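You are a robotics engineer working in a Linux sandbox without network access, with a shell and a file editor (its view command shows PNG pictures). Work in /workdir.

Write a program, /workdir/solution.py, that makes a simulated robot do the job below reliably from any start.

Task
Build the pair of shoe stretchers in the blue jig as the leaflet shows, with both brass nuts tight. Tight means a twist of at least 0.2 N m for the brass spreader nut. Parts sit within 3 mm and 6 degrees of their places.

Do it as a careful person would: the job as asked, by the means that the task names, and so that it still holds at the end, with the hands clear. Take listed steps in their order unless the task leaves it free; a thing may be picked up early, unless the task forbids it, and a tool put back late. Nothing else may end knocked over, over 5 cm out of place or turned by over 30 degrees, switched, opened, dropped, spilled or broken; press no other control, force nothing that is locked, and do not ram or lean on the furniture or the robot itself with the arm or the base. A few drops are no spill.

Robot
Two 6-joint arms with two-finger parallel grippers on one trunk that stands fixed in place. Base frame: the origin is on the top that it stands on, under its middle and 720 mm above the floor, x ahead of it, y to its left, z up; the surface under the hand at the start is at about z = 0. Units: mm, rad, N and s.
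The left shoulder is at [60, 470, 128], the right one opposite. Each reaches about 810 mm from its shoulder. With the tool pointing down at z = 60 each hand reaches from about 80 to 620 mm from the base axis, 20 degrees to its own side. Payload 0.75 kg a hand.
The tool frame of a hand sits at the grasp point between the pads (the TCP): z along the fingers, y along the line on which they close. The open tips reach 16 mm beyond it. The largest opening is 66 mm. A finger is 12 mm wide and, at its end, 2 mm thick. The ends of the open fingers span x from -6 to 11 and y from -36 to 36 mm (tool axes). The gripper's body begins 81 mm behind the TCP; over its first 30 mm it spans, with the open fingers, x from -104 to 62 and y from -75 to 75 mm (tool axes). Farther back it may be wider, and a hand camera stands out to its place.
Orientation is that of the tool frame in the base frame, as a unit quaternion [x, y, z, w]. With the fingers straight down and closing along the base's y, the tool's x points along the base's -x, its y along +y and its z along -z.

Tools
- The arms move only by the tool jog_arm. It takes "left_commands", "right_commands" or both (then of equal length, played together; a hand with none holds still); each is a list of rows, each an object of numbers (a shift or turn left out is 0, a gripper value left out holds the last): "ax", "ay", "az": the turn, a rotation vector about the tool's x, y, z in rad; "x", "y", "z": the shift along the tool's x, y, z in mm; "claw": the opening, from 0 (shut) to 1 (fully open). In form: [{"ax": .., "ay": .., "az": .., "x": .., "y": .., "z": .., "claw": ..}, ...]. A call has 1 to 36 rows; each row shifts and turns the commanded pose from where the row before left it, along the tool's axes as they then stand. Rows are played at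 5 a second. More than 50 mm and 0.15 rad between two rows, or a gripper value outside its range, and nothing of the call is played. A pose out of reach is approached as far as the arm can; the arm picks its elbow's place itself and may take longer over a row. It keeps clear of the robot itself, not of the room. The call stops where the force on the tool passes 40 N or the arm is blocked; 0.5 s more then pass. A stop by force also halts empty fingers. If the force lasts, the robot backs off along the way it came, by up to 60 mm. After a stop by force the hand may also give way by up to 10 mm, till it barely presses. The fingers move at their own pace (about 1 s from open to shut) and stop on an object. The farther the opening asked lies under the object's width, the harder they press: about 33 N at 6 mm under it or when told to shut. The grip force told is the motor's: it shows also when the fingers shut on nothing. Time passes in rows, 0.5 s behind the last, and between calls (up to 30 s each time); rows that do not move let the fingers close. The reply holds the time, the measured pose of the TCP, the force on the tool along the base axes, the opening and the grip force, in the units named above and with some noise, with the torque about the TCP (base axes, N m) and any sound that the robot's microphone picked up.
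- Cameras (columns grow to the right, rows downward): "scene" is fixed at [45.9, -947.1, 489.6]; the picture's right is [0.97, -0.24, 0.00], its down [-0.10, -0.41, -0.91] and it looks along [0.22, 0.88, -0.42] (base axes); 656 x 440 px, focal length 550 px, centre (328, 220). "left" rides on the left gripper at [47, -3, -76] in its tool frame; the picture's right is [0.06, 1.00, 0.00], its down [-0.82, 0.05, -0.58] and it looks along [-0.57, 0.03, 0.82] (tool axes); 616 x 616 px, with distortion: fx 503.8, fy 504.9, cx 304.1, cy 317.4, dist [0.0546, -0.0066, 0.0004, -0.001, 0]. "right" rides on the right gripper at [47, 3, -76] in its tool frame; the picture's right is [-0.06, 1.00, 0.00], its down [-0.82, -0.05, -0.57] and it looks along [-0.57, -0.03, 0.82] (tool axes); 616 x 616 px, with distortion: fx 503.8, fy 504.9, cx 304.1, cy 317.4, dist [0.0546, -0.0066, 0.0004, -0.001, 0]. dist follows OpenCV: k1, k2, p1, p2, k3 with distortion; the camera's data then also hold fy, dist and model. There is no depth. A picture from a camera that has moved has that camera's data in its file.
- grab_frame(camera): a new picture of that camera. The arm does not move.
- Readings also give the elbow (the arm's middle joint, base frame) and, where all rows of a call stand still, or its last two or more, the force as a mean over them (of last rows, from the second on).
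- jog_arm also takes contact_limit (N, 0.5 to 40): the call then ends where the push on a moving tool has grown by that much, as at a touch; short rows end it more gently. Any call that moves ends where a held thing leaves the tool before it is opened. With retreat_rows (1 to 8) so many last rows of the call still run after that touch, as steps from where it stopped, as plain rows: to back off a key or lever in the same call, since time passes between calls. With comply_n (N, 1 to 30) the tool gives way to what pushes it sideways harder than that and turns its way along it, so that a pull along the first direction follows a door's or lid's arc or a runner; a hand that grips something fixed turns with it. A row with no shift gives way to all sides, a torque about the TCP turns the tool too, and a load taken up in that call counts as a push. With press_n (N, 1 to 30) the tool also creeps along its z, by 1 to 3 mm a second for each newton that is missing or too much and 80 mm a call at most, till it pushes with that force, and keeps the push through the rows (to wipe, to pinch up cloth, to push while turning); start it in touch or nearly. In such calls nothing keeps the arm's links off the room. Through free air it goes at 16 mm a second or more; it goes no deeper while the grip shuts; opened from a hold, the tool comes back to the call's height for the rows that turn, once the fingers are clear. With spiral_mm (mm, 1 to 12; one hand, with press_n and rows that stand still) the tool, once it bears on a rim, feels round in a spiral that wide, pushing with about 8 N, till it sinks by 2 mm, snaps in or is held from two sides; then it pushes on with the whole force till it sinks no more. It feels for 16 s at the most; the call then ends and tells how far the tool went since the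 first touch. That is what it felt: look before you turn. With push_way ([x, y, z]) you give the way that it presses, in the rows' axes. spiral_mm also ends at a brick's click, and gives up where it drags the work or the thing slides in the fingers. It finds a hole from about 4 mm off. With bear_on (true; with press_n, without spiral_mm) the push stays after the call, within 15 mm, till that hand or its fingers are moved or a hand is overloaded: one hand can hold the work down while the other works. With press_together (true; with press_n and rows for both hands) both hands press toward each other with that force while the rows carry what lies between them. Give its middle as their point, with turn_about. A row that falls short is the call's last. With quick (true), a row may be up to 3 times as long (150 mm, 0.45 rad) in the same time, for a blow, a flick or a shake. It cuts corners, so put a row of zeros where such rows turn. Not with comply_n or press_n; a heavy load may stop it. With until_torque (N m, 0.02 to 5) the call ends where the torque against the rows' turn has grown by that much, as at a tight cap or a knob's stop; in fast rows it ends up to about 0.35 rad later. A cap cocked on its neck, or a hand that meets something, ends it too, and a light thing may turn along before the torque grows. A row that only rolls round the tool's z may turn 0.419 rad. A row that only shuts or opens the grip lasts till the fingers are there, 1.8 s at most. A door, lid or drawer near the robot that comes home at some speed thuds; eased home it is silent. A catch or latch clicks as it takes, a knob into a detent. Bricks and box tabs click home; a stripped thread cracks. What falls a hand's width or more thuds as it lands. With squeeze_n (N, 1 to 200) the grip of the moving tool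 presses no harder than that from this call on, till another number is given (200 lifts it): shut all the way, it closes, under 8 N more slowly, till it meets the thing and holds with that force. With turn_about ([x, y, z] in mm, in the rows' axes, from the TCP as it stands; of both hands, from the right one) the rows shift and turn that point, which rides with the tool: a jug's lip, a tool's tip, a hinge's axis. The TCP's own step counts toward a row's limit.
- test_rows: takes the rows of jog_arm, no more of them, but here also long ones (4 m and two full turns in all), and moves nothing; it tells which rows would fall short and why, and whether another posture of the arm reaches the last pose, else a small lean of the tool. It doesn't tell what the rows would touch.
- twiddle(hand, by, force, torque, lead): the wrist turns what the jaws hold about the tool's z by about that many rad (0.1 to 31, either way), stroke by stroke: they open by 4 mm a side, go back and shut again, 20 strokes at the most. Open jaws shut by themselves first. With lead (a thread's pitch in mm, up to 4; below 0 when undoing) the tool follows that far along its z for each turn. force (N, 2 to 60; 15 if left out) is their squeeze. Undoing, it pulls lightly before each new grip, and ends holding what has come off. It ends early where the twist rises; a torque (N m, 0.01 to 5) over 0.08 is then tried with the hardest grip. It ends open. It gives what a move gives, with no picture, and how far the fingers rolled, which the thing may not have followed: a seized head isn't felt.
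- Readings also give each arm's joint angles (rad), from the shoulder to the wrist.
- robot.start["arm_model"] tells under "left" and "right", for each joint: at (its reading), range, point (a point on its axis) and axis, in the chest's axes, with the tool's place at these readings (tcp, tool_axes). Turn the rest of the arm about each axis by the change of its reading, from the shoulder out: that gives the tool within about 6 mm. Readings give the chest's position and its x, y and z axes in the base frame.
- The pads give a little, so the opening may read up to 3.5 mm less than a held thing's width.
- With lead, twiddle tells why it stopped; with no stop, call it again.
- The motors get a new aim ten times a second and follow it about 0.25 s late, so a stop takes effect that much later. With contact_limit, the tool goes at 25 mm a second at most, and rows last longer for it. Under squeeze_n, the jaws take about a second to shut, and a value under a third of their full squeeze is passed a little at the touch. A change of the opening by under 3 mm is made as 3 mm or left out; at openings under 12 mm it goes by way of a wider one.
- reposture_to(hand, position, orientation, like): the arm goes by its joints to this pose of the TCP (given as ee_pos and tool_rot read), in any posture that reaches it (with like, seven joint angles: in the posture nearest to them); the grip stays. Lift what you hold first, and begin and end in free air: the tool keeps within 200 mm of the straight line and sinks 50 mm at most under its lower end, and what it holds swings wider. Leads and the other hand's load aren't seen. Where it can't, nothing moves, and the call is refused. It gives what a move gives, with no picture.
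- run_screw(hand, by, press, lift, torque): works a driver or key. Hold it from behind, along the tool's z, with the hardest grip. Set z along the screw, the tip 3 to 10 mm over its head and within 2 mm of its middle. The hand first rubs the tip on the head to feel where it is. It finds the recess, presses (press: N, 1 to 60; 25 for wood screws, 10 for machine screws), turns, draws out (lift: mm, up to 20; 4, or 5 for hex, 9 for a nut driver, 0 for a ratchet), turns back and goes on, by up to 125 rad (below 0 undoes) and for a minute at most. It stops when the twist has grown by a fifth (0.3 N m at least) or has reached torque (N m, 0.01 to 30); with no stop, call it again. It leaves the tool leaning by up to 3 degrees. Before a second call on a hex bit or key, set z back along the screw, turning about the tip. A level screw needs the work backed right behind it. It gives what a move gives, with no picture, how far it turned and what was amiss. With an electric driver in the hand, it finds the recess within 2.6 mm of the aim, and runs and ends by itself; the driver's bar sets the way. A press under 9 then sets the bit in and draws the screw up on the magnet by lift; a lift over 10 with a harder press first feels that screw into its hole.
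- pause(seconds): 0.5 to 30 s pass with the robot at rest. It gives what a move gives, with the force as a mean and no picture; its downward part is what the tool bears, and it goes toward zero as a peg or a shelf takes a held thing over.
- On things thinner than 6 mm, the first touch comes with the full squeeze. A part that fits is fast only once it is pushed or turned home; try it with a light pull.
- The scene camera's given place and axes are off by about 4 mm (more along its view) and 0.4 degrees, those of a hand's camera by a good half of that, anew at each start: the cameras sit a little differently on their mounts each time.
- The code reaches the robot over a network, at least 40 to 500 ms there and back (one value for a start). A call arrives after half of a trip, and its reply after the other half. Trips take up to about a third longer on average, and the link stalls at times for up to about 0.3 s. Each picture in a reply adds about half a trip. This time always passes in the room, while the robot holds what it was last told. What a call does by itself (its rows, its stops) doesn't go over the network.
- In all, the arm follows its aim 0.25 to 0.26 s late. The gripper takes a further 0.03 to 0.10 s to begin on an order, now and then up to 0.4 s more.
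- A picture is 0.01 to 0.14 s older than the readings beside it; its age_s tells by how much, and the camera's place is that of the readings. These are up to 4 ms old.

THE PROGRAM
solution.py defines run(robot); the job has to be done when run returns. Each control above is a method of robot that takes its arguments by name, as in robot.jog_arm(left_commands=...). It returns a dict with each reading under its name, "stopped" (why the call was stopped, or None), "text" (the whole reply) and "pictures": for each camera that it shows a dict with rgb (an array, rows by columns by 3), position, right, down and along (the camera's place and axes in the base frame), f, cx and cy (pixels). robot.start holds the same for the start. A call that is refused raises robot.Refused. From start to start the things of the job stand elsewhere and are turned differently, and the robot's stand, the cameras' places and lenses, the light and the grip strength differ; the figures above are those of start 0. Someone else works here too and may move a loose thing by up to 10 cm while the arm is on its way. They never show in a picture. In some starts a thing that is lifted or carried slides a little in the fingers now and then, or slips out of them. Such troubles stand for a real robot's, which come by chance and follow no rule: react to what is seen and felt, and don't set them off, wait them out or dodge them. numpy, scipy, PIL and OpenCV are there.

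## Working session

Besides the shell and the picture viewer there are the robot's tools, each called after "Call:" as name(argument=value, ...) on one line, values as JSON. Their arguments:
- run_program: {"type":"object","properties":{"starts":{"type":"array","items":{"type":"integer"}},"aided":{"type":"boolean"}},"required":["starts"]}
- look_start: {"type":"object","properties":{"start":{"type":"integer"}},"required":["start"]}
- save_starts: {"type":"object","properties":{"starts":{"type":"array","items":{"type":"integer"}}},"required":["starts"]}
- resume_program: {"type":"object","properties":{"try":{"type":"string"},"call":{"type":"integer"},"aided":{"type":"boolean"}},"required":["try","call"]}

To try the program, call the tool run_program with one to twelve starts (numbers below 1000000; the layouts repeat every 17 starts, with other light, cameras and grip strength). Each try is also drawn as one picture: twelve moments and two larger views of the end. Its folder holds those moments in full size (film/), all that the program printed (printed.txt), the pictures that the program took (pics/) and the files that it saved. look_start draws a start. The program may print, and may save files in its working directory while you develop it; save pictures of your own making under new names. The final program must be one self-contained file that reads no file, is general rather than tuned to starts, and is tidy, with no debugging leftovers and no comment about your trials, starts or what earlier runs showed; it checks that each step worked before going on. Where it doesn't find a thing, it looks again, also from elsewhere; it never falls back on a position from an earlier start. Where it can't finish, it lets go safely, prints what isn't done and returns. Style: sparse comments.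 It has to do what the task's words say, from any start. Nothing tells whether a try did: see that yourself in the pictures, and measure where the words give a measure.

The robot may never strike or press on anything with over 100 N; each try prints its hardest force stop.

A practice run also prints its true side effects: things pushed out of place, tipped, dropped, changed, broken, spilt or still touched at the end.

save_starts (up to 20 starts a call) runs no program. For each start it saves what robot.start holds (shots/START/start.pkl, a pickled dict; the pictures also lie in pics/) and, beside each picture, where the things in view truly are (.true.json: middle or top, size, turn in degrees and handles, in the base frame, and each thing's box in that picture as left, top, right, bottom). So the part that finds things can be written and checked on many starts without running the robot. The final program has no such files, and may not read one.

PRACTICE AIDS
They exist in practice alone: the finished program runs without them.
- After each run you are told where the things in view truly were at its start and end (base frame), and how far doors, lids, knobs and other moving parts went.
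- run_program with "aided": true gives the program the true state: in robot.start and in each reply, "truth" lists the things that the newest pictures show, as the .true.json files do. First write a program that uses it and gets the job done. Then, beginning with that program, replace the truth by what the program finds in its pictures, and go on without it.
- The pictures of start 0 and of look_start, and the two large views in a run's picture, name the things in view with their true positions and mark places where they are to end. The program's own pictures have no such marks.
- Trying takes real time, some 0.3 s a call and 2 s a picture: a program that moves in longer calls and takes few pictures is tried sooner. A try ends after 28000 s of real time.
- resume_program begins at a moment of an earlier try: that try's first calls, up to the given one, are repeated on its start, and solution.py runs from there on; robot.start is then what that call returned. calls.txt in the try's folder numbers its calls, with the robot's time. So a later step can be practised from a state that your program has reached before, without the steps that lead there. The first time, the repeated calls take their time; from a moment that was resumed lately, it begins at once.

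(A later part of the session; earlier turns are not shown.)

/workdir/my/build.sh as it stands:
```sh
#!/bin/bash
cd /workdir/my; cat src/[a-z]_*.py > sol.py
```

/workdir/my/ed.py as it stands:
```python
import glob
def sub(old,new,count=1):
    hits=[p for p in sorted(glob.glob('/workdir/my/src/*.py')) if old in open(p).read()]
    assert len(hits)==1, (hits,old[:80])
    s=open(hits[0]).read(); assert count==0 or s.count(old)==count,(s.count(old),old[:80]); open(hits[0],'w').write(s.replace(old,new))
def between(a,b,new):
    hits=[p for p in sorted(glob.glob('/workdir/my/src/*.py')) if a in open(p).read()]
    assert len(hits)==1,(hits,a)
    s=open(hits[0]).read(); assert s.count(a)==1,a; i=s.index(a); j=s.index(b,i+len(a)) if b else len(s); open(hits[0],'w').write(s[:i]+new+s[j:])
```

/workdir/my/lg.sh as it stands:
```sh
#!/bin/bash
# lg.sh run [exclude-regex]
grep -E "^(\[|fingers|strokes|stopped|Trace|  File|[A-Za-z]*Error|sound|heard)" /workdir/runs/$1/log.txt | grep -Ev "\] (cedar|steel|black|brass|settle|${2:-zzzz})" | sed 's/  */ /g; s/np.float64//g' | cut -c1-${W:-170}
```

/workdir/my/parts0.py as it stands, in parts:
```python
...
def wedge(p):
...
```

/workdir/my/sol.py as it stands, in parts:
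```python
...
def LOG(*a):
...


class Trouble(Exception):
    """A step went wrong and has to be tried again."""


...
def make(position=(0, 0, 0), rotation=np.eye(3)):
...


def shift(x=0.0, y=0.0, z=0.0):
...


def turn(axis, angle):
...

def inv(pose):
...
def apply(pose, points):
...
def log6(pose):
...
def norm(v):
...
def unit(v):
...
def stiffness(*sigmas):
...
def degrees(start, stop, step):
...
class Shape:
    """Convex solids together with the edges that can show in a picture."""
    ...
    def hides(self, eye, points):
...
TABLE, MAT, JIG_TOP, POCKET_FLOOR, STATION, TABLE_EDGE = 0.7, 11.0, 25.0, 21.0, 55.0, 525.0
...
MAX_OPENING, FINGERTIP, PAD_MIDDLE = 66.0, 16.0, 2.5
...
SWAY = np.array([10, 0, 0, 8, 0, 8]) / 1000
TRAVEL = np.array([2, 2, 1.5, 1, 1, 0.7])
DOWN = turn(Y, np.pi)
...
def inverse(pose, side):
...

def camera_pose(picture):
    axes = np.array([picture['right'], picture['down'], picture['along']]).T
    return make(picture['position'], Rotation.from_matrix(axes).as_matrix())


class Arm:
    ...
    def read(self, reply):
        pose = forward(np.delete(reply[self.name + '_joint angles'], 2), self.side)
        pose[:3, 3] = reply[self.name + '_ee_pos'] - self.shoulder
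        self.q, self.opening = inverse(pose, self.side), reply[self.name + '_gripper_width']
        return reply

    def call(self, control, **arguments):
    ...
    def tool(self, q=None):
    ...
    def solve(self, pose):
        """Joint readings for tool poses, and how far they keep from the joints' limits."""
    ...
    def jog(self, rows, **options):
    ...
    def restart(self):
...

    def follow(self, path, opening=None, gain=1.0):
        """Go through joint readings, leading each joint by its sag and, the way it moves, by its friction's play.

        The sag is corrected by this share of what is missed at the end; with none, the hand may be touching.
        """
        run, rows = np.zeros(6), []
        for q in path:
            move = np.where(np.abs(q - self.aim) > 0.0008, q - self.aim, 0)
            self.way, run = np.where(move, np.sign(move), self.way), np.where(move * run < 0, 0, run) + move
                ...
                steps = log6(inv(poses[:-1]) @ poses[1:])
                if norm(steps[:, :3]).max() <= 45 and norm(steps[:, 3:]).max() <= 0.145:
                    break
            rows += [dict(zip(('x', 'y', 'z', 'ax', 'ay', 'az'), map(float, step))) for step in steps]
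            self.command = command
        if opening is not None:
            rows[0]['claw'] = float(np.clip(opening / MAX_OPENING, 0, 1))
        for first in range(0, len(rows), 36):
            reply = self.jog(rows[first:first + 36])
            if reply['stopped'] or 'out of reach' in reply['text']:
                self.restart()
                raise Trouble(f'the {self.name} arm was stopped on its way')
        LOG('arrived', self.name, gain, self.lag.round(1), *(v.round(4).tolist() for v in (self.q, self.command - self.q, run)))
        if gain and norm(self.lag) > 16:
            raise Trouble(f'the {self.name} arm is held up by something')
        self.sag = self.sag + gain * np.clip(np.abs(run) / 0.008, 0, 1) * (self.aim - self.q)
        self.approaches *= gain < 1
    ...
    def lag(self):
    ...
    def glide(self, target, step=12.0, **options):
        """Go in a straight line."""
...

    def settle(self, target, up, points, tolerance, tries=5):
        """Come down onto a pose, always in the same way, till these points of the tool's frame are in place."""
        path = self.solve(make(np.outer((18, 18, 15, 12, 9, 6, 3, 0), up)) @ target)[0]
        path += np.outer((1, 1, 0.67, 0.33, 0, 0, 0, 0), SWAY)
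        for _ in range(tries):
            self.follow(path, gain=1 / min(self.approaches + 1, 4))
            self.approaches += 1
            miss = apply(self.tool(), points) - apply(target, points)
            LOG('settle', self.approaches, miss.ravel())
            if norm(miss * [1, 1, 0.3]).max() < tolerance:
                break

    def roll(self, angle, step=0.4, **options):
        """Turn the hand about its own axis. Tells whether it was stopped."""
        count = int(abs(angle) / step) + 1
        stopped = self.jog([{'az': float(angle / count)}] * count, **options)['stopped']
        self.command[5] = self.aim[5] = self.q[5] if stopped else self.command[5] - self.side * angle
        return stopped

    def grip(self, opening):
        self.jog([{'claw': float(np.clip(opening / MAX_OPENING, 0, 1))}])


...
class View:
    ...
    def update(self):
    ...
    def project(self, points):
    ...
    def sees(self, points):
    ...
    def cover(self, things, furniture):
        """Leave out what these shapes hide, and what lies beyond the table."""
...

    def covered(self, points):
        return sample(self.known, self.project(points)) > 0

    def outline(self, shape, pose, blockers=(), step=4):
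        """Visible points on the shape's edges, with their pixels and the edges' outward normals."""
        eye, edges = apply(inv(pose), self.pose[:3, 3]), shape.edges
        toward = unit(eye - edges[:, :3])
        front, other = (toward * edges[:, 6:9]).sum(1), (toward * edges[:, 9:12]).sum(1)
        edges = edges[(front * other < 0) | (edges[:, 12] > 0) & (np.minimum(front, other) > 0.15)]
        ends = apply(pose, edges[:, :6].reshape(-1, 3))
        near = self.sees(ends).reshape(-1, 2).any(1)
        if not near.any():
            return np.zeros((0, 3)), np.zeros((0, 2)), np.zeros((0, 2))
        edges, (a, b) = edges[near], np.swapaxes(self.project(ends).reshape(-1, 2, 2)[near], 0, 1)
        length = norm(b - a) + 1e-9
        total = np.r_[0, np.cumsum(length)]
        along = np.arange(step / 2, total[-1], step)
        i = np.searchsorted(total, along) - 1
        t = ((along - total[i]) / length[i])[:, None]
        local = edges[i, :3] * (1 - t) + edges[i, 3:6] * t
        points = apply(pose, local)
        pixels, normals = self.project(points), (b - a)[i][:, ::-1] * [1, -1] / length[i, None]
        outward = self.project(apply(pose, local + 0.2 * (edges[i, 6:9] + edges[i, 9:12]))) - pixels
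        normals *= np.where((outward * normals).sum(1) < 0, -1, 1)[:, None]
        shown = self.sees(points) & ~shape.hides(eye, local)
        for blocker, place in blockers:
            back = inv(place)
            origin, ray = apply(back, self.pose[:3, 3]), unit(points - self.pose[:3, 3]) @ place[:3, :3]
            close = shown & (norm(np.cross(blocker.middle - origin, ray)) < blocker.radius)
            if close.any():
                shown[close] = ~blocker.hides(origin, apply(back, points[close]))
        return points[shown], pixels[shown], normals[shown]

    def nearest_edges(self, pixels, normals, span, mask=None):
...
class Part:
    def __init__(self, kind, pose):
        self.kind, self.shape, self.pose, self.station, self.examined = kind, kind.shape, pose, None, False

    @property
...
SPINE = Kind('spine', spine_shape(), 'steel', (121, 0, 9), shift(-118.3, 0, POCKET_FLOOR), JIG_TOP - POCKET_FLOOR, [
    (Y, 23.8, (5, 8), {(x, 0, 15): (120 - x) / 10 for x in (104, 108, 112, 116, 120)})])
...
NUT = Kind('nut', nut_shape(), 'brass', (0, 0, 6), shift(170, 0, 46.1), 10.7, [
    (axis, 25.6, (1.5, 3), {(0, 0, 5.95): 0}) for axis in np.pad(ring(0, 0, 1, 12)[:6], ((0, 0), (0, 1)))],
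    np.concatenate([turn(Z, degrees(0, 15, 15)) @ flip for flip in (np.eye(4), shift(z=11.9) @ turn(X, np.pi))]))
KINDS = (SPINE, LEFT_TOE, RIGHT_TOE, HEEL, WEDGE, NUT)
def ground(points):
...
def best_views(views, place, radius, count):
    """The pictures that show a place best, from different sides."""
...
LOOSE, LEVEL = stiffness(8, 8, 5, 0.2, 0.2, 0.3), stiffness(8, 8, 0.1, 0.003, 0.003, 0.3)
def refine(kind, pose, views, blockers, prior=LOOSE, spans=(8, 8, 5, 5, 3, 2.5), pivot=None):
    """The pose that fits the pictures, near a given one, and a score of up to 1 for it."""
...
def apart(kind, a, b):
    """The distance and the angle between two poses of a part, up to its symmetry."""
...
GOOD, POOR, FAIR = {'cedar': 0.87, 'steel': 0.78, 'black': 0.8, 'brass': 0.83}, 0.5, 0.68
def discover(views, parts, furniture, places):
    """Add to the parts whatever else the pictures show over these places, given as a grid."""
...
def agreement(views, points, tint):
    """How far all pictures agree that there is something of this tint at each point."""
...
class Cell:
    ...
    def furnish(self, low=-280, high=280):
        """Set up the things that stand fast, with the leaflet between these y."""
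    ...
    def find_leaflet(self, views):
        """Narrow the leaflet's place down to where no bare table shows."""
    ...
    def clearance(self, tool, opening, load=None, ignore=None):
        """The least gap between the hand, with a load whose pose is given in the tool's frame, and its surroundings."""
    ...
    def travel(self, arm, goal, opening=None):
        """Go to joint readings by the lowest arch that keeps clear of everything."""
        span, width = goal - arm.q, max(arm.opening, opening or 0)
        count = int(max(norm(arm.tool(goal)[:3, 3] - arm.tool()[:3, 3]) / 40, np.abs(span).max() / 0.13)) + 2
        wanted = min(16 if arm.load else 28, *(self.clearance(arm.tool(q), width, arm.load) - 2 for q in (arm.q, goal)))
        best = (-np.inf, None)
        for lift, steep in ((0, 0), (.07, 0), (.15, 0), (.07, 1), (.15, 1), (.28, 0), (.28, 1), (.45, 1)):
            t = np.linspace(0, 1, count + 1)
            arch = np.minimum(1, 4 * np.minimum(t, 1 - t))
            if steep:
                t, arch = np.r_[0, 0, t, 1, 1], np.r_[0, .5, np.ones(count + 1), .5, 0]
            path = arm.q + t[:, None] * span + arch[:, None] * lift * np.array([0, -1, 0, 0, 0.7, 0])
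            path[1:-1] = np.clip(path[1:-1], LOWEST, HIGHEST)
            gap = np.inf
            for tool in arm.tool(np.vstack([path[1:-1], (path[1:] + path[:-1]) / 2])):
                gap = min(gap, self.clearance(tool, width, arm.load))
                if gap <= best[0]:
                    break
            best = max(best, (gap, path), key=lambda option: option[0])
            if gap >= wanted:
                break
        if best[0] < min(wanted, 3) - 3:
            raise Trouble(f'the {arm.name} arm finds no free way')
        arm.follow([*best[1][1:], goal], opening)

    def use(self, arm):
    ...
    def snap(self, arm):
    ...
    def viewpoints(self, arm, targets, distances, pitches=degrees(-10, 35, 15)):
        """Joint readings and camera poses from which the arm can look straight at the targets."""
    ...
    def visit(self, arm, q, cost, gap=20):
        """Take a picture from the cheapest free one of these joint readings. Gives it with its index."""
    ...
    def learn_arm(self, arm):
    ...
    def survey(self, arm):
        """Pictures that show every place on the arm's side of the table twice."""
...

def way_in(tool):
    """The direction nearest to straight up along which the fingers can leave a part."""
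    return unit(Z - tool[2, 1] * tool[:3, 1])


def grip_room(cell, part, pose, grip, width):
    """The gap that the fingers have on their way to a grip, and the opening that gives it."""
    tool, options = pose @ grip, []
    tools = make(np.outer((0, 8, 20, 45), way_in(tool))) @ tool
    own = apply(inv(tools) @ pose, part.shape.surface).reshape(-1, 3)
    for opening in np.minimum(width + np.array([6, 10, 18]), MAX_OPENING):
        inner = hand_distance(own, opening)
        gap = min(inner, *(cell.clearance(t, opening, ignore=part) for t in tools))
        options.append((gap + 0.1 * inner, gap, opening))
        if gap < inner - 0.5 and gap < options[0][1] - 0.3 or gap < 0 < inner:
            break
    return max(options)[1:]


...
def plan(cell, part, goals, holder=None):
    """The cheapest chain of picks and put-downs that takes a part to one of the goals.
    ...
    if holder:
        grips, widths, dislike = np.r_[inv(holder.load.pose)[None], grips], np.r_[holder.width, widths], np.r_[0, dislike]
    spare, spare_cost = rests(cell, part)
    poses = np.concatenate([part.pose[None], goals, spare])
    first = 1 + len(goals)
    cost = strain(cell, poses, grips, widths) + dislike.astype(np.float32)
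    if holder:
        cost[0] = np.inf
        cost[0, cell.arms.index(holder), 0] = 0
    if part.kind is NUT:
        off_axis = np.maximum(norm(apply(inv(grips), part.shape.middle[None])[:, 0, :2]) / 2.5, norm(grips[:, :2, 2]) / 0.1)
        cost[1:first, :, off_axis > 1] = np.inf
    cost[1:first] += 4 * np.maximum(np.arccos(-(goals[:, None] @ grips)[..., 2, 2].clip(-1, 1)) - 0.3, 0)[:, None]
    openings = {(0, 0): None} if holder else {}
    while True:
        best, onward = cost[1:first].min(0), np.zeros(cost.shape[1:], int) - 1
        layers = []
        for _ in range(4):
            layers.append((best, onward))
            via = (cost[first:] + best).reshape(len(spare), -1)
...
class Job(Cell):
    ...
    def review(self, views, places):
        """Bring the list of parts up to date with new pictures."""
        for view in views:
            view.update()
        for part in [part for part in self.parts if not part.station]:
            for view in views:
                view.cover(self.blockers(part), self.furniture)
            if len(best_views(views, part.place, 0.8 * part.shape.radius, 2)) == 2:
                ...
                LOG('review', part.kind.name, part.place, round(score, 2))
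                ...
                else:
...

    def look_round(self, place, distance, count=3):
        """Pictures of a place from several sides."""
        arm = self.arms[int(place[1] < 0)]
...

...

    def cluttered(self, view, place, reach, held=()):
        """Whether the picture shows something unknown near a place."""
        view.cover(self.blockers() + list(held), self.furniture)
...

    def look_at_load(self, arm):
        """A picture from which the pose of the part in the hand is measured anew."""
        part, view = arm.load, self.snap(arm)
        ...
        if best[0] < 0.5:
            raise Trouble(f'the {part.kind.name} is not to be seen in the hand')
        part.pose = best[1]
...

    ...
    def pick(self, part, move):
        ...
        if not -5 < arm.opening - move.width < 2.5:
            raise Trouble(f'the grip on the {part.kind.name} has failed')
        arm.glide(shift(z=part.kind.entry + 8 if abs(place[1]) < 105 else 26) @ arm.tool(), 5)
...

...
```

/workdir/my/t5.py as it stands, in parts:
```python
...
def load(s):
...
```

```bash
cd /workdir/my
W=200 ./lg.sh 012_start0 | grep -E "SET|rests" ; W=200 ./lg.sh 012_start6 | grep -E "SET|rests|BLOCK|TROU"; W=200 ./lg.sh 012_start8 | grep -E "SET|rests"
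```

```text
[135 p54 t293] SET spine 1 0.78 [ 0.1 0.55 2.21 0.08 0.2 -0.25]
[169 p63 t357] SET spine -1 0.8 [-0.21 -1.22 -0.65 -0.05 -0.48 0.27]
[188 p67 t402] rests 0.98 ((2.363376626348731), (0.01658974904386565))
[223 p74 t476] SET left toe half 1 0.94 [-0.46 -0.16 0.63 0.42 -0.05 -0.51]
[267 p85 t574] rests 0.96 ((0.16604979568035502), (0.0012553424455754689))
[289 p90 t621] SET left toe half -1 0.84 [ 0.21 0.21 2.84 -1.39 -0.08 -0.15]
[333 p100 t707] SET right toe half 1 0.75 [-0.3 0.94 1.14 -2.24 0.94 0.18]
[368 p107 t776] SET right toe half -1 0.98 [-0.19 1.16 0.27 -0.22 0.28 -0.22]
[402 p114 t840] SET heel block 1 0.76 [-0.89 -0.35 0.78 0.85 0.93 -0.21]
[436 p121 t904] SET heel block -1 0.84 [-0.03 1.11 1.08 -0.05 0.36 0.28]
[471 p128 t972] SET wedge 1 0.4 [ 0.14 0.13 -0.77 1.06 1.53 0.12]
[511 p138 t1050] SET wedge -1 0.46 [ 0.5 -0.18 -0.05 -0.52 -0.6 -0.2 ]
[133 p53 t276] BLOCKED
[157 p58 t314] SET spine 1 0.76 [-0.53 -0.48 1.46 0.01 0.11 0.33]
[191 p65 t371] SET spine -1 0.65 [-0.02 0.83 0.76 0.33 0.84 -0.2 ]
[210 p69 t413] rests 0.94 ((2.398561794689264), (0.0022577757409062084))
[245 p76 t478] SET left toe half 1 0.95 [ 0.88 -0.56 -0.58 0.33 -0.11 -0.43]
[276 p82 t534] BLOCKED
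[291 p85 t557] BLOCKED
[302 p88 t571] SET left toe half -1 0.95 [ 0.96 0.15 1.93 -0.28 -0.92 -0.26]
[330 p94 t622] BLOCKED
[330 p94 t622] TROUBLE no grip takes the right toe half to its place
[139 p55 t306] SET spine 1 0.72 [-0.08 0.15 1.76 -0.14 0.04 0.08]
[169 p62 t361] SET spine -1 0.77 [ 0.22 -0.58 0.62 0.13 -0.03 -0.11]
[188 p66 t407] rests 0.96 ((0.47514201413624235), (0.00397511847559922))
[211 p71 t458] SET left toe half 1 0.93 [-0.28 -0.36 -0.9 0.84 0.29 -0.59]
[245 p78 t524] SET left toe half -1 0.97 [-0.88 0.16 0.34 -0.04 0.1 0.09]
[301 p89 t623] SET right toe half 1 0.97 [-0.53 -0.49 -1.32 0.46 -0.4 0.08]
[331 p95 t682] SET right toe half -1 0.93 [ 0.01 0.61 0.77 -0.05 -0.09 -0.24]
[367 p102 t750] SET heel block 1 0.84 [-0.99 -0.64 -0.31 0.3 0.03 -0.03]
[390 p107 t792] SET heel block -1 0.84 [-0.15 -0.61 0.83 -0.18 0.16 -0.05]
[445 p118 t900] SET wedge 1 0.27 [ 0.29 0.26 -1.11 -0.52 -1. 0.01]
[485 p128 t978] SET wedge -1 0.44 [ 0.62 0.66 -0.31 0.75 0.33 -0.34]
[544 p141 t1297] rests 0.8 ((1.0561663284451028), (0.00020146094427043643))
```

```bash
cd /workdir/my; python3 - <<'E'
from ed import *
sub('''class Trouble(Exception):
    """A step went wrong and has to be tried again."""
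''','''class Trouble(Exception):
    """A step went wrong and has to be tried again."""
''')
# arm
sub("""        self.q, self.opening = inverse(pose, self.side), reply[self.name + '_gripper_width']
""","""        self.q, self.opening = inverse(pose, self.side), reply[self.name + '_gripper_width']
        self.twist = -pose[:3, 2] @ reply[self.name + '_moment']
""")
sub("def follow(self, path, opening=None, gain=1.0):","def follow(self, path, opening=None, gain=1.0, **options):")
sub("reply = self.jog(rows[first:first + 36])","reply = self.jog(rows[first:first + 36], **options)")
between("    def roll(self, angle","    def grip(self, opening):",'''    def lower(self, target, way=Z):
        """Go down gently to a pose, and a little on if the joints stick short of it. Tells what is left."""
        self.glide(target, 3, gain=0, contact_limit=16)
        if 2.5 < self.lag[2] < 5.5:
            self.glide(make(-2.5 * way) @ target, 1.3, gain=0, contact_limit=16)
        return self.tool()[2, 3] - target[2, 3]

    def relax(self):
        """Take the strain off the joints, so that the hand stays where it is when it lets go."""
        self.aim, self.way = self.q.copy(), np.zeros(6)
        self.follow([self.aim], gain=0)

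    def withdraw(self, distance=55):
        self.glide(make(distance * way_in(self.tool())) @ self.tool(self.aim), 7)

    def roll(self, angle):
        """Turn the hand about its own axis, clockwise as seen from behind."""
        count = int(abs(angle) / 0.4) + 1
        if self.jog([{'az': float(angle / count)}] * count)['stopped']:
            self.restart()
            raise Trouble(f'the {self.name} hand was stopped in a turn')
        self.command[5] -= self.side * angle
        self.aim[5] -= self.side * angle

    def room_to_roll(self, way):
        return ROLL_LIMIT + way * self.side * self.aim[5]

''')
sub("TRAVEL = np.array","ROLL_LIMIT = 2.75\nTRAVEL = np.array")
sub("if norm(miss * [1, 1, 0.3]).max() < tolerance:","if (norm(miss[:, :2]).max() < tolerance and abs(miss[0, 2]) < depth):")
sub("def settle(self, target, up, points, tolerance, tries=5):","def settle(self, target, up, points, tolerance, depth=4.0, tries=5):")
sub("if (norm(miss[:, :2]).max() < tolerance and abs(miss[0, 2]) < depth):","if norm(miss[:, :2]).max() < tolerance and abs(miss[0, 2]) < depth:")
between("def way_in(tool):","def grip_room(","")
sub("def camera_pose(picture):",'''def way_in(tool):
    """The direction nearest to straight up along which the fingers can leave a part."""
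    return unit(Z - tool[2, 1] * tool[:3, 1])


def camera_pose(picture):''')
# vision
sub("""        shown = self.sees(points) & ~shape.hides(eye, local)
        for blocker, place in blockers:
            back = inv(place)
            origin, ray = apply(back, self.pose[:3, 3]), unit(points - self.pose[:3, 3]) @ place[:3, :3]
            close = shown & (norm(np.cross(blocker.middle - origin, ray)) < blocker.radius)
            if close.any():
                shown[close] = ~blocker.hides(origin, apply(back, points[close]))
        return points[shown], pixels[shown], normals[shown]
""","""        shown = self.unhidden(points, self.sees(points) & ~shape.hides(eye, local), blockers)
        return points[shown], pixels[shown], normals[shown]

    def unhidden(self, points, shown, blockers):
        for blocker, place in blockers:
            back = inv(place)
            origin, ray = apply(back, self.pose[:3, 3]), unit(points - self.pose[:3, 3]) @ place[:3, :3]
            close = shown & (norm(np.cross(blocker.middle - origin, ray)) < blocker.radius)
            if close.any():
                shown[close] = ~blocker.hides(origin, apply(back, points[close]))
        return shown
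""")
sub('''    def covered(self, points):''','''    def uncover(self, points, things):
        """Take in again those of these points that lie in front of the shapes."""
        points = points[self.unhidden(points, self.sees(points) & self.covered(points[None])[0], things)]
        for pixel, distance in zip(self.project(points), norm(points - self.pose[:3, 3])):
            cv2.circle(self.known, pixel.astype(int).tolist(), int(2 * self.focal / distance), 0, -1)

    def covered(self, points):''')
sub("""        cost[0, cell.arms.index(holder), 0] = 0
""","""        cost[0, cell.arms.index(holder), 0] = 0
        if part.misses >= 5:
            cost[1:first, :, 0] = np.inf
""")
sub("""        self.kind, self.shape, self.pose, self.station, self.examined = kind, kind.shape, pose, None, False
""","""        self.kind, self.shape, self.pose = kind, kind.shape, pose
        self.station, self.examined, self.tight, self.misses = None, False, False, 0
""")
sub("""        span, width = goal - arm.q, max(arm.opening, opening or 0)""","""        span, width = goal - arm.aim, max(arm.opening, opening or 0)""")
sub("path = arm.q + t[:, None] * span","path = arm.aim + t[:, None] * span")
E
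cat > src/h_job.py <<'E'
# ---------------------------------------------------------------- the job

STEPS = [(kind, station) for kind in KINDS for station in (1, -1)]
IN_HAND, ON_PINS = stiffness(3, 0.7, 3, 0.03, 0.15, 0.03), stiffness(1.5, 1.5, 6, 0.04, 0.04, 0.04)
SEATED = stiffness(0.7, 0.7, 0.05, 0.001, 0.001, 0.008)
LEAD_IN, PITCH = 5.6, 1.0
TIPS = np.array([[PAD_MIDDLE, 0, FINGERTIP]])


def grid_around(place, half_x, half_y):
    cells = np.moveaxis(np.mgrid[-half_x:half_x + 1:4.0, -half_y:half_y + 1:4.0], 0, -1) + place[:2]
    return np.dstack([cells, ground(cells)])


class Job(Cell):
    def __init__(self, robot):
        super().__init__(robot)
        self.unsure, self.inspected = [], False

    # what is done

    def seated(self, kind, station):
        return next((part for part in self.parts if part.kind is kind and part.station == station), None)

    def goal(self, kind, station):
        return (shift(y=station * STATION) if kind is SPINE else self.seated(SPINE, station).pose) @ kind.seat

    def undone(self):
        return [(kind, station) for kind, station in STEPS
                if not self.seated(kind, station) or kind is NUT and not self.seated(kind, station).tight]

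    def rise(self, part, station):
        return part.place[2] - apply(self.goal(part.kind, station), part.shape.middle)[2]

    def sits(self, part, station):
        kind, goal = part.kind, self.goal(part.kind, station)
        off, angle = part.place - apply(goal, kind.shape.middle), apart(kind, part.pose, goal)[1]
        if kind is NUT:
            return norm(off[:2]) < 2.5 and -2.5 < off[2] < LEAD_IN + 2.5 and angle < 0.15
        rise = off[2] + norm(part.pose[2, :2] * np.ptp(kind.shape.hull, axis=0)[:2]) / 2
        return norm(off[:2]) < 2.5 and off[2] > -2.5 and rise < (2.4 if kind is SPINE else 3.2) and angle < 0.09

    def take_stock(self):
        for part in self.parts:
            part.station = None
        for kind, station in STEPS:
            for part in self.parts:
                if part.kind is kind and not self.seated(kind, station) and (kind is SPINE or self.seated(SPINE, station)):
                    if self.sits(part, station):
                        part.station = station
                        if kind is SPINE:
                            middle, heading = part.place, np.arctan2(part.pose[1, 0], part.pose[0, 0])
                            part.pose = shift(*middle[:2], POCKET_FLOOR) @ turn(Z, heading) @ shift(*-kind.shape.middle[:2])
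        for part in self.parts:
            part.tight = part.tight and bool(part.station) and self.rise(part, part.station) < 2

    # looking

    def refit(self, part, views, prior, spans=(8, 5, 3, 2.5)):
        blockers = self.blockers(part) + [(arm.load.shape, view.tool @ arm.load.pose) for arm in self.arms
                                          for view in views[:1] if arm.load and view.arm is arm]
        for view in views:
            view.cover(blockers, self.furniture)
            view.uncover(part.points, blockers)
        return refine(part.kind, part.pose, views, blockers, prior, spans)

    def review(self, views, places):
        """Bring the list of parts up to date with new pictures."""
        for view in views:
            view.update()
        for part in sorted(self.parts, key=lambda part: KINDS.index(part.kind)):
            for view in views:
                view.cover(self.blockers(part), self.furniture)
                view.uncover(part.points, self.blockers(part))
            chosen = best_views(views, part.place, (0.5 if part.station else 0.8) * part.shape.radius, 4)
            if len(chosen) >= 2:
                pose, score = self.refit(part, chosen, ON_PINS if part.station else LOOSE)
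                LOG('review', part.kind.name, part.station, part.place, round(score, 2), log6(inv(part.pose) @ pose) * [1, 1, 1, 57, 57, 57])
                if score > (POOR if part.station else GOOD[part.kind.tint] - 0.03):
                    part.pose = pose
                else:
                    self.parts.remove(part)
        discover(views, self.parts, self.furniture, places)
        self.take_stock()

    def look_round(self, place, distance, count=3):
        """Pictures of a place from several sides."""
        arm = self.arms[int(place[1] < 0)]
        q, cameras = self.viewpoints(arm, [place], (distance, distance + 40), degrees(-10, 40, 10))
        ways, views = unit(cameras[:, :3, 3] - place), []
        cost = 0.02 * norm(cameras[:, :3, 3] - place) + 15 * np.maximum(0.85 - ways[:, 2], 0)
        for _ in range(count):
            view, i = self.visit(arm, q, cost + 0.7 * norm((q - arm.q) * TRAVEL))
            cost = cost + 12 * np.maximum(0.65 - norm(ways - ways[i]), 0)
            views.append(view)
        return views

    def examine(self, place):
        """Find out what lies at a place, and look wider if a part is missing."""
        for distance, reach in ((220, 100), (330, 180)):
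            self.review(self.look_round(place, distance), grid_around(place, reach, reach))
            if len(self.parts) >= len(STEPS):
                break
        for part in self.parts:
            part.examined |= norm(part.place - place) < 30

    def search(self):
        views = [view for arm in self.arms[::-1] for view in self.survey(arm)]
        self.find_leaflet(views)
        self.review(views, grid_around(np.array([-20, 0]), 280, 520))
        self.ceiling = TABLE
        LOG('found', [(p.kind.name, p.place.round().tolist()) for p in self.parts])

    def cluttered(self, view, place, reach, held=()):
        """Whether the picture shows something unknown near a place."""
        view.cover(self.blockers() + list(held), self.furniture)
        places = grid_around(place, reach, reach) + 8 * Z
        return max(agreement([view], places, tint).max() for tint in ('cedar', 'steel', 'black', 'brass')) > 0.55

    def look_at_load(self, arm):
        """A picture from which the pose of the part in the hand is measured anew."""
        part, view = arm.load, self.snap(arm)
        view.cover((), Shape())
        pivot, best = view.tool @ shift(PAD_MIDDLE, 0, 10), (0.0, None)
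        for x, z, angle in itertools.product((0, -6, 6), (0, 6), (0, -0.25, 0.25)):
            start = pivot @ shift(x, 0, z) @ turn(Y, angle) @ inv(pivot) @ view.tool @ part.pose
            pose, score = refine(part.kind, start, [view], (), IN_HAND, (14, 9, 6, 4, 3), pivot)
            if score > best[0] + 0.03:
                best = (score, inv(view.tool) @ pose, (x, z, angle))
            if best[0] > GOOD[part.kind.tint] - 0.1 - 0.08 * (part.kind is NUT):
                break
        LOG('load', round(best[0], 2), best[2:], best[0] and log6(best[1] @ inv(part.pose)) * [1, 1, 1, 57, 57, 57], arm.opening)
        if best[0] < 0.45:
            raise Trouble(f'the {part.kind.name} is not to be seen in the hand')
        part.pose = best[1]
        return view

    # handling

    def pick(self, part, move):
        arm, up = move.arm, way_in(part.pose @ move.grip)
        self.use(arm)
        self.travel(arm, arm.solve(make(65 * up) @ part.pose @ move.grip)[0], MAX_OPENING)
        view = self.snap(arm)
        pose, score = self.refit(part, [view], LEVEL)
        distance, angle = apart(part.kind, pose, part.pose)
        LOG('confirm', part.kind.name, round(score, 2), round(distance, 1), round(angle * 57, 1), part.examined)
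        self.unsure.append(part.place)
        if score < (0.55 if part.examined else FAIR) or distance > 5 or angle > 0.12:
            return
        part.pose = pose
        if not part.examined and self.cluttered(view, apply(pose, move.grip[:3, 3]), 48):
            LOG('cluttered')
            return
        slack = arm.tool(view.q) @ inv(view.tool)
        target = slack @ part.pose @ move.grip
        height = np.clip(part.points[:, 2].max() - apply(target, TIPS)[0, 2] + 4, 10, 30)
        arm.glide(make((height + 18) * up) @ target, opening=move.before)
        arm.settle(make(height * up) @ target, up, TIPS, 1.2)
        if arm.lower(target, up) > 5.5:
            raise Trouble(f'the fingers do not get round the {part.kind.name}')
        LOG('at grip', apply(arm.tool(), TIPS) - apply(target, TIPS))
        arm.grip(0)
        LOG('gripped', arm.opening, move.width)
        if not -5 < arm.opening - move.width < 2.5:
            raise Trouble(f'the grip on the {part.kind.name} has failed')
        self.parts.remove(part)
        place, part.pose = self.unsure.pop(), inv(arm.tool()) @ slack @ part.pose
        part.pose[1, 3] -= (part.pose @ move.grip)[1, 3]
        arm.load, arm.width, part.examined, part.misses = part, move.width, False, 0
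        arm.glide(shift(z=part.kind.entry + 8 if abs(place[1]) < 105 else 26) @ arm.tool(arm.aim), 5)
        self.look_at_load(arm)

    def release(self, arm, opening):
        part = arm.load
        arm.relax()
        part.pose, arm.load = arm.tool() @ part.pose, None
        self.parts.append(part)
        self.unsure.append(part.place)
        arm.grip(opening)
        return part

    def look_back(self, arm):
        arm.withdraw()
        arm.grip(MAX_OPENING)
        return self.snap(arm)

    def put_down(self, arm, move):
        part = arm.load
        self.travel(arm, arm.solve(shift(z=30) @ move.pose @ inv(part.pose))[0])
        view = self.look_at_load(arm)
        target = arm.tool(view.q) @ inv(view.tool) @ move.pose @ inv(part.pose)
        arm.settle(shift(z=7) @ target, Z, apply(part.pose, part.shape.middle[None]), 2, tries=2)
        left = arm.lower(shift(z=-1) @ target)
        LOG('put', arm.tool()[:3, 3] - target[:3, 3])
        if left > 7:
            raise Trouble(f'the {part.kind.name} does not come down')
        self.release(arm, move.after).pose = move.pose
        pose, score = self.refit(part, [self.look_back(arm)], LEVEL)
        LOG('rests', round(score, 2), apart(part.kind, pose, part.pose))
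        if score > FAIR:
            part.pose = pose
            self.unsure.pop()

    def line_up(self, arm, station, move):
        """Hold the part just over its seat. Gives the tool's pose at which the part would be home."""
        part, kind = arm.load, arm.load.kind
        twin, hover = inv(self.goal(kind, station)) @ move.pose, kind.entry + 4
        marks = np.array([hole for hole, _, _ in kind.shape.holes[1::2]] or
                         ([(10, 0, 0), (196, 0, 0)] if kind is SPINE else [apply(inv(twin), np.zeros(3))]), float)
        dither = shift(*self.random.normal(0, 0.4 * min(max(part.misses - 1, 0), 2), 2))
        self.travel(arm, arm.solve(shift(z=hover + 22) @ move.pose @ inv(part.pose))[0])
        for attempt in range(4):
            view = self.look_at_load(arm)
            if kind is not SPINE:
                spine = self.seated(SPINE, station)
                pose, score = self.refit(spine, [view], SEATED, (6, 4, 3))
                LOG('spine', round(score, 2), log6(inv(spine.pose @ shift(170)) @ pose @ shift(170)) * [1, 1, 1, 57, 57, 57])
                spine.pose = pose if score > POOR else spine.pose
            goal = dither @ self.goal(kind, station) @ twin
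            miss = apply(view.tool @ part.pose, marks) - apply(shift(z=hover) @ goal, marks)
            target = arm.tool(view.q) @ inv(view.tool) @ goal @ inv(part.pose)
            LOG('miss', miss.ravel(), 'slack', arm.tool(view.q)[:3, 3] - view.tool[:3, 3])
            if attempt == 3 or attempt and norm(miss[:, :2]).max() < 0.9 and np.ptp(miss[:, 2]) < 2:
                return target
            arm.settle(shift(z=hover) @ target, Z, apply(part.pose, marks), 0.7)

    def insert(self, arm, station, move):
        part, kind = arm.load, arm.load.kind
        target = self.line_up(arm, station, move)
        entered = max(kind.entry - 7, -2)
        height = arm.lower(shift(z=entered) @ target) + entered
        LOG('down', arm.tool()[:3, 3] - target[:3, 3])
        if height > kind.entry - (1.4 if kind is SPINE else 2.5):
            part.misses += 1
            LOG('BLOCKED')
            return arm.glide(shift(z=kind.entry + 26) @ target, 5)
        if kind is NUT:
            part.pose, arm.load = shift(z=LEAD_IN) @ self.goal(NUT, station), None
            self.parts.append(part)
            part.station = station
            return self.tighten(arm, part)
        if height > 1 and kind is not SPINE:
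            arm.lower(shift(z=-1.5) @ target)
            LOG('home', arm.tool()[:3, 3] - target[:3, 3])
        self.release(arm, move.after).pose = move.pose
        view = self.look_back(arm)
        (pose, score), (free, better) = (self.refit(part, [view], prior) for prior in (SEATED, ON_PINS))
        LOG('SET', kind.name, station, round(score, 2), round(better, 2), log6(inv(part.pose) @ pose)[:3], log6(inv(part.pose) @ free) * [1, 1, 1, 57, 57, 57])
        part.pose = pose
        if score > max(0.6, better - 0.05) and self.sits(part, station):
            part.station = station
            self.unsure.pop()

    # the nut

    def straddle(self, arm, nut, centre):
        """Close the fingers on a nut on its stud, with their tips clear of the wedge."""
        cap, rise = self.goal(NUT, nut.station)[2, 3], max(self.rise(nut, nut.station), 0)
        low, high = cap + FINGERTIP + 2.8, cap + FINGERTIP + 6.4 + rise
        wanted = make([*centre, (low + high) / 2], arm.tool(arm.aim)[:3, :3])
        for _ in range(4):
            miss = (arm.tool() - wanted)[:3, 3]
            if norm(miss[:2]) < 2 and abs(miss[2]) <= (high - low) / 2:
                break
            arm.settle(wanted, Z, np.zeros((1, 3)), 1.3, (high - low) / 2, 3)
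        else:
            raise Trouble('the hand does not come to rest round the nut')
        arm.grip(0)
        LOG('straddle', miss, arm.tool()[2, 3] - FINGERTIP - cap, arm.opening)
        if not 22.5 < arm.opening < 27.5:
            raise Trouble('the grip on the nut has failed')
        arm.glide(shift(z=-PITCH) @ arm.tool(arm.aim), gain=0)

    def stroke(self, arm, nut, twists):
        """Turn the nut as far as the wrist goes or till it is tight. Gives the middle of the hand's places."""
        places, narrowest, peak = [arm.tool()[:2, 3]], arm.opening, 0.0
        while not nut.tight and arm.room_to_roll(1) > 0.05:
            running = np.median(twists[:30]) if len(twists) > 3 else 0.14
            firm = max([peak + running, *twists[-2:]]) > running + 0.08
            step = min(0.1 if firm else 0.5, arm.room_to_roll(1))
            arm.roll(step)
            nut.pose = shift(z=-PITCH * step / (2 * np.pi)) @ nut.pose
            places.append(arm.tool()[:2, 3])
            twists.append(arm.twist)
            narrowest, peak = min(narrowest, arm.opening), max(peak * firm, arm.twist - running)
            if peak < 0.12 and arm.twist < running + 0.05:
                peak = 0.0
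            LOG('twist', round(step, 2), round(arm.twist, 2), round(peak, 2), arm.opening, (places[-1] - places[0]).round(1))
            nut.tight = peak > 0.28 or peak > 0.21 and arm.opening > narrowest + 0.45
            if arm.opening < 22.5 or norm(places[-1] - places[0]) > 4:
                break
        return np.mean(places, 0)

    def tighten(self, arm, nut):
        """Run down the nut that the hand holds, stroke by stroke, and tighten it by feel."""
        twists = []
        self.unsure.append(nut.place)
        for strokes in range(11):
            centre = self.stroke(arm, nut, twists)
            arm.relax()
            arm.grip(34)
            if nut.tight or strokes == 10:
                break
            arm.roll(-arm.room_to_roll(-1))
            self.straddle(arm, nut, centre)
        LOG('NUT', nut.tight, strokes, self.rise(nut, nut.station))
        nut.pose = self.goal(NUT, nut.station)
        arm.withdraw()

    def retighten(self, nut):
        arm = self.arms[nut.station < 0]
        q, margin = arm.solve(make(nut.place + 45 * Z) @ turn(Z, degrees(0, 350, 10)) @ DOWN)
        self.use(arm)
        self.travel(arm, q[np.argmax(np.where(margin > 0.15, arm.side * q[:, 5], -np.inf))], 34)
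        self.straddle(arm, nut, nut.place[:2])
        self.tighten(arm, nut)

    # the order of work

    def advance(self, kind, station):
        for arm in self.arms:
            if arm.load:
                move = plan(self, arm.load, self.goal(kind, station) @ kind.twins, arm)
                return self.insert(arm, station, move) if move.final else self.put_down(arm, move)
        if self.seated(kind, station):
            return self.retighten(self.seated(kind, station))
        options = []
        for part in [part for part in self.parts if part.kind is kind and not part.station]:
            try:
                options.append((part, plan(self, part, self.goal(kind, station) @ kind.twins)))
            except Trouble as trouble:
                LOG(trouble)
        if not options:
            return self.search()
        self.pick(*min(options, key=lambda option: option[1].cost - station * option[0].place[1] / 100))

    def recover(self):
        """Get the hands clear after a step has gone wrong, and note where to look."""
        for arm in self.arms:
            arm.call('pause', seconds=0.5)
            if arm.load and arm.opening < arm.width - 6:
                self.unsure.append(np.r_[apply(arm.tool() @ arm.load.pose, arm.load.shape.middle)[:2], JIG_TOP])
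                arm.load = None
            if self.clearance(arm.tool(), arm.opening, arm.load) < 12:
                arm.relax()
                if not arm.load and arm.opening > 5:
                    arm.grip(arm.opening + 8)
                arm.withdraw(45)
            if arm.load:
                arm.load.misses += 1

    def prepare(self):
        for arm in self.arms:
            self.learn_arm(arm)
        self.furnish()
        self.search()

    def work(self):
        for _ in range(120):
            try:
                if self.unsure and not any(arm.load for arm in self.arms):
                    self.examine(self.unsure.pop())
                elif self.undone():
                    self.advance(*self.undone()[0])
                else:
                    break
            except Trouble as trouble:
                LOG('TROUBLE', trouble)
                self.recover()
        for arm in self.arms:
            self.use(arm)
        LOG('DONE', [(kind.name, station) for kind, station in self.undone()])


def run(robot):
    job = Job(robot)
    job.prepare()
    job.work()
E
./build.sh; cd ..; cat > solution.py <<'E'
import sys; sys.path.insert(0,'/workdir/my')
import devrun
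def run(robot): devrun.run(robot,t=2200,trouble=10)
E
python3 -c "import solution"; python3 -m pyflakes my/sol.py 2>/dev/null; nproc; free -g | head -2; df -h /workdir | tail -1
```

```text
2
               total        used        free      shared  buff/cache   available
Mem:               3           0           3           0           0           3
/dev/vda        252G  3.5G   78G   5% /
```

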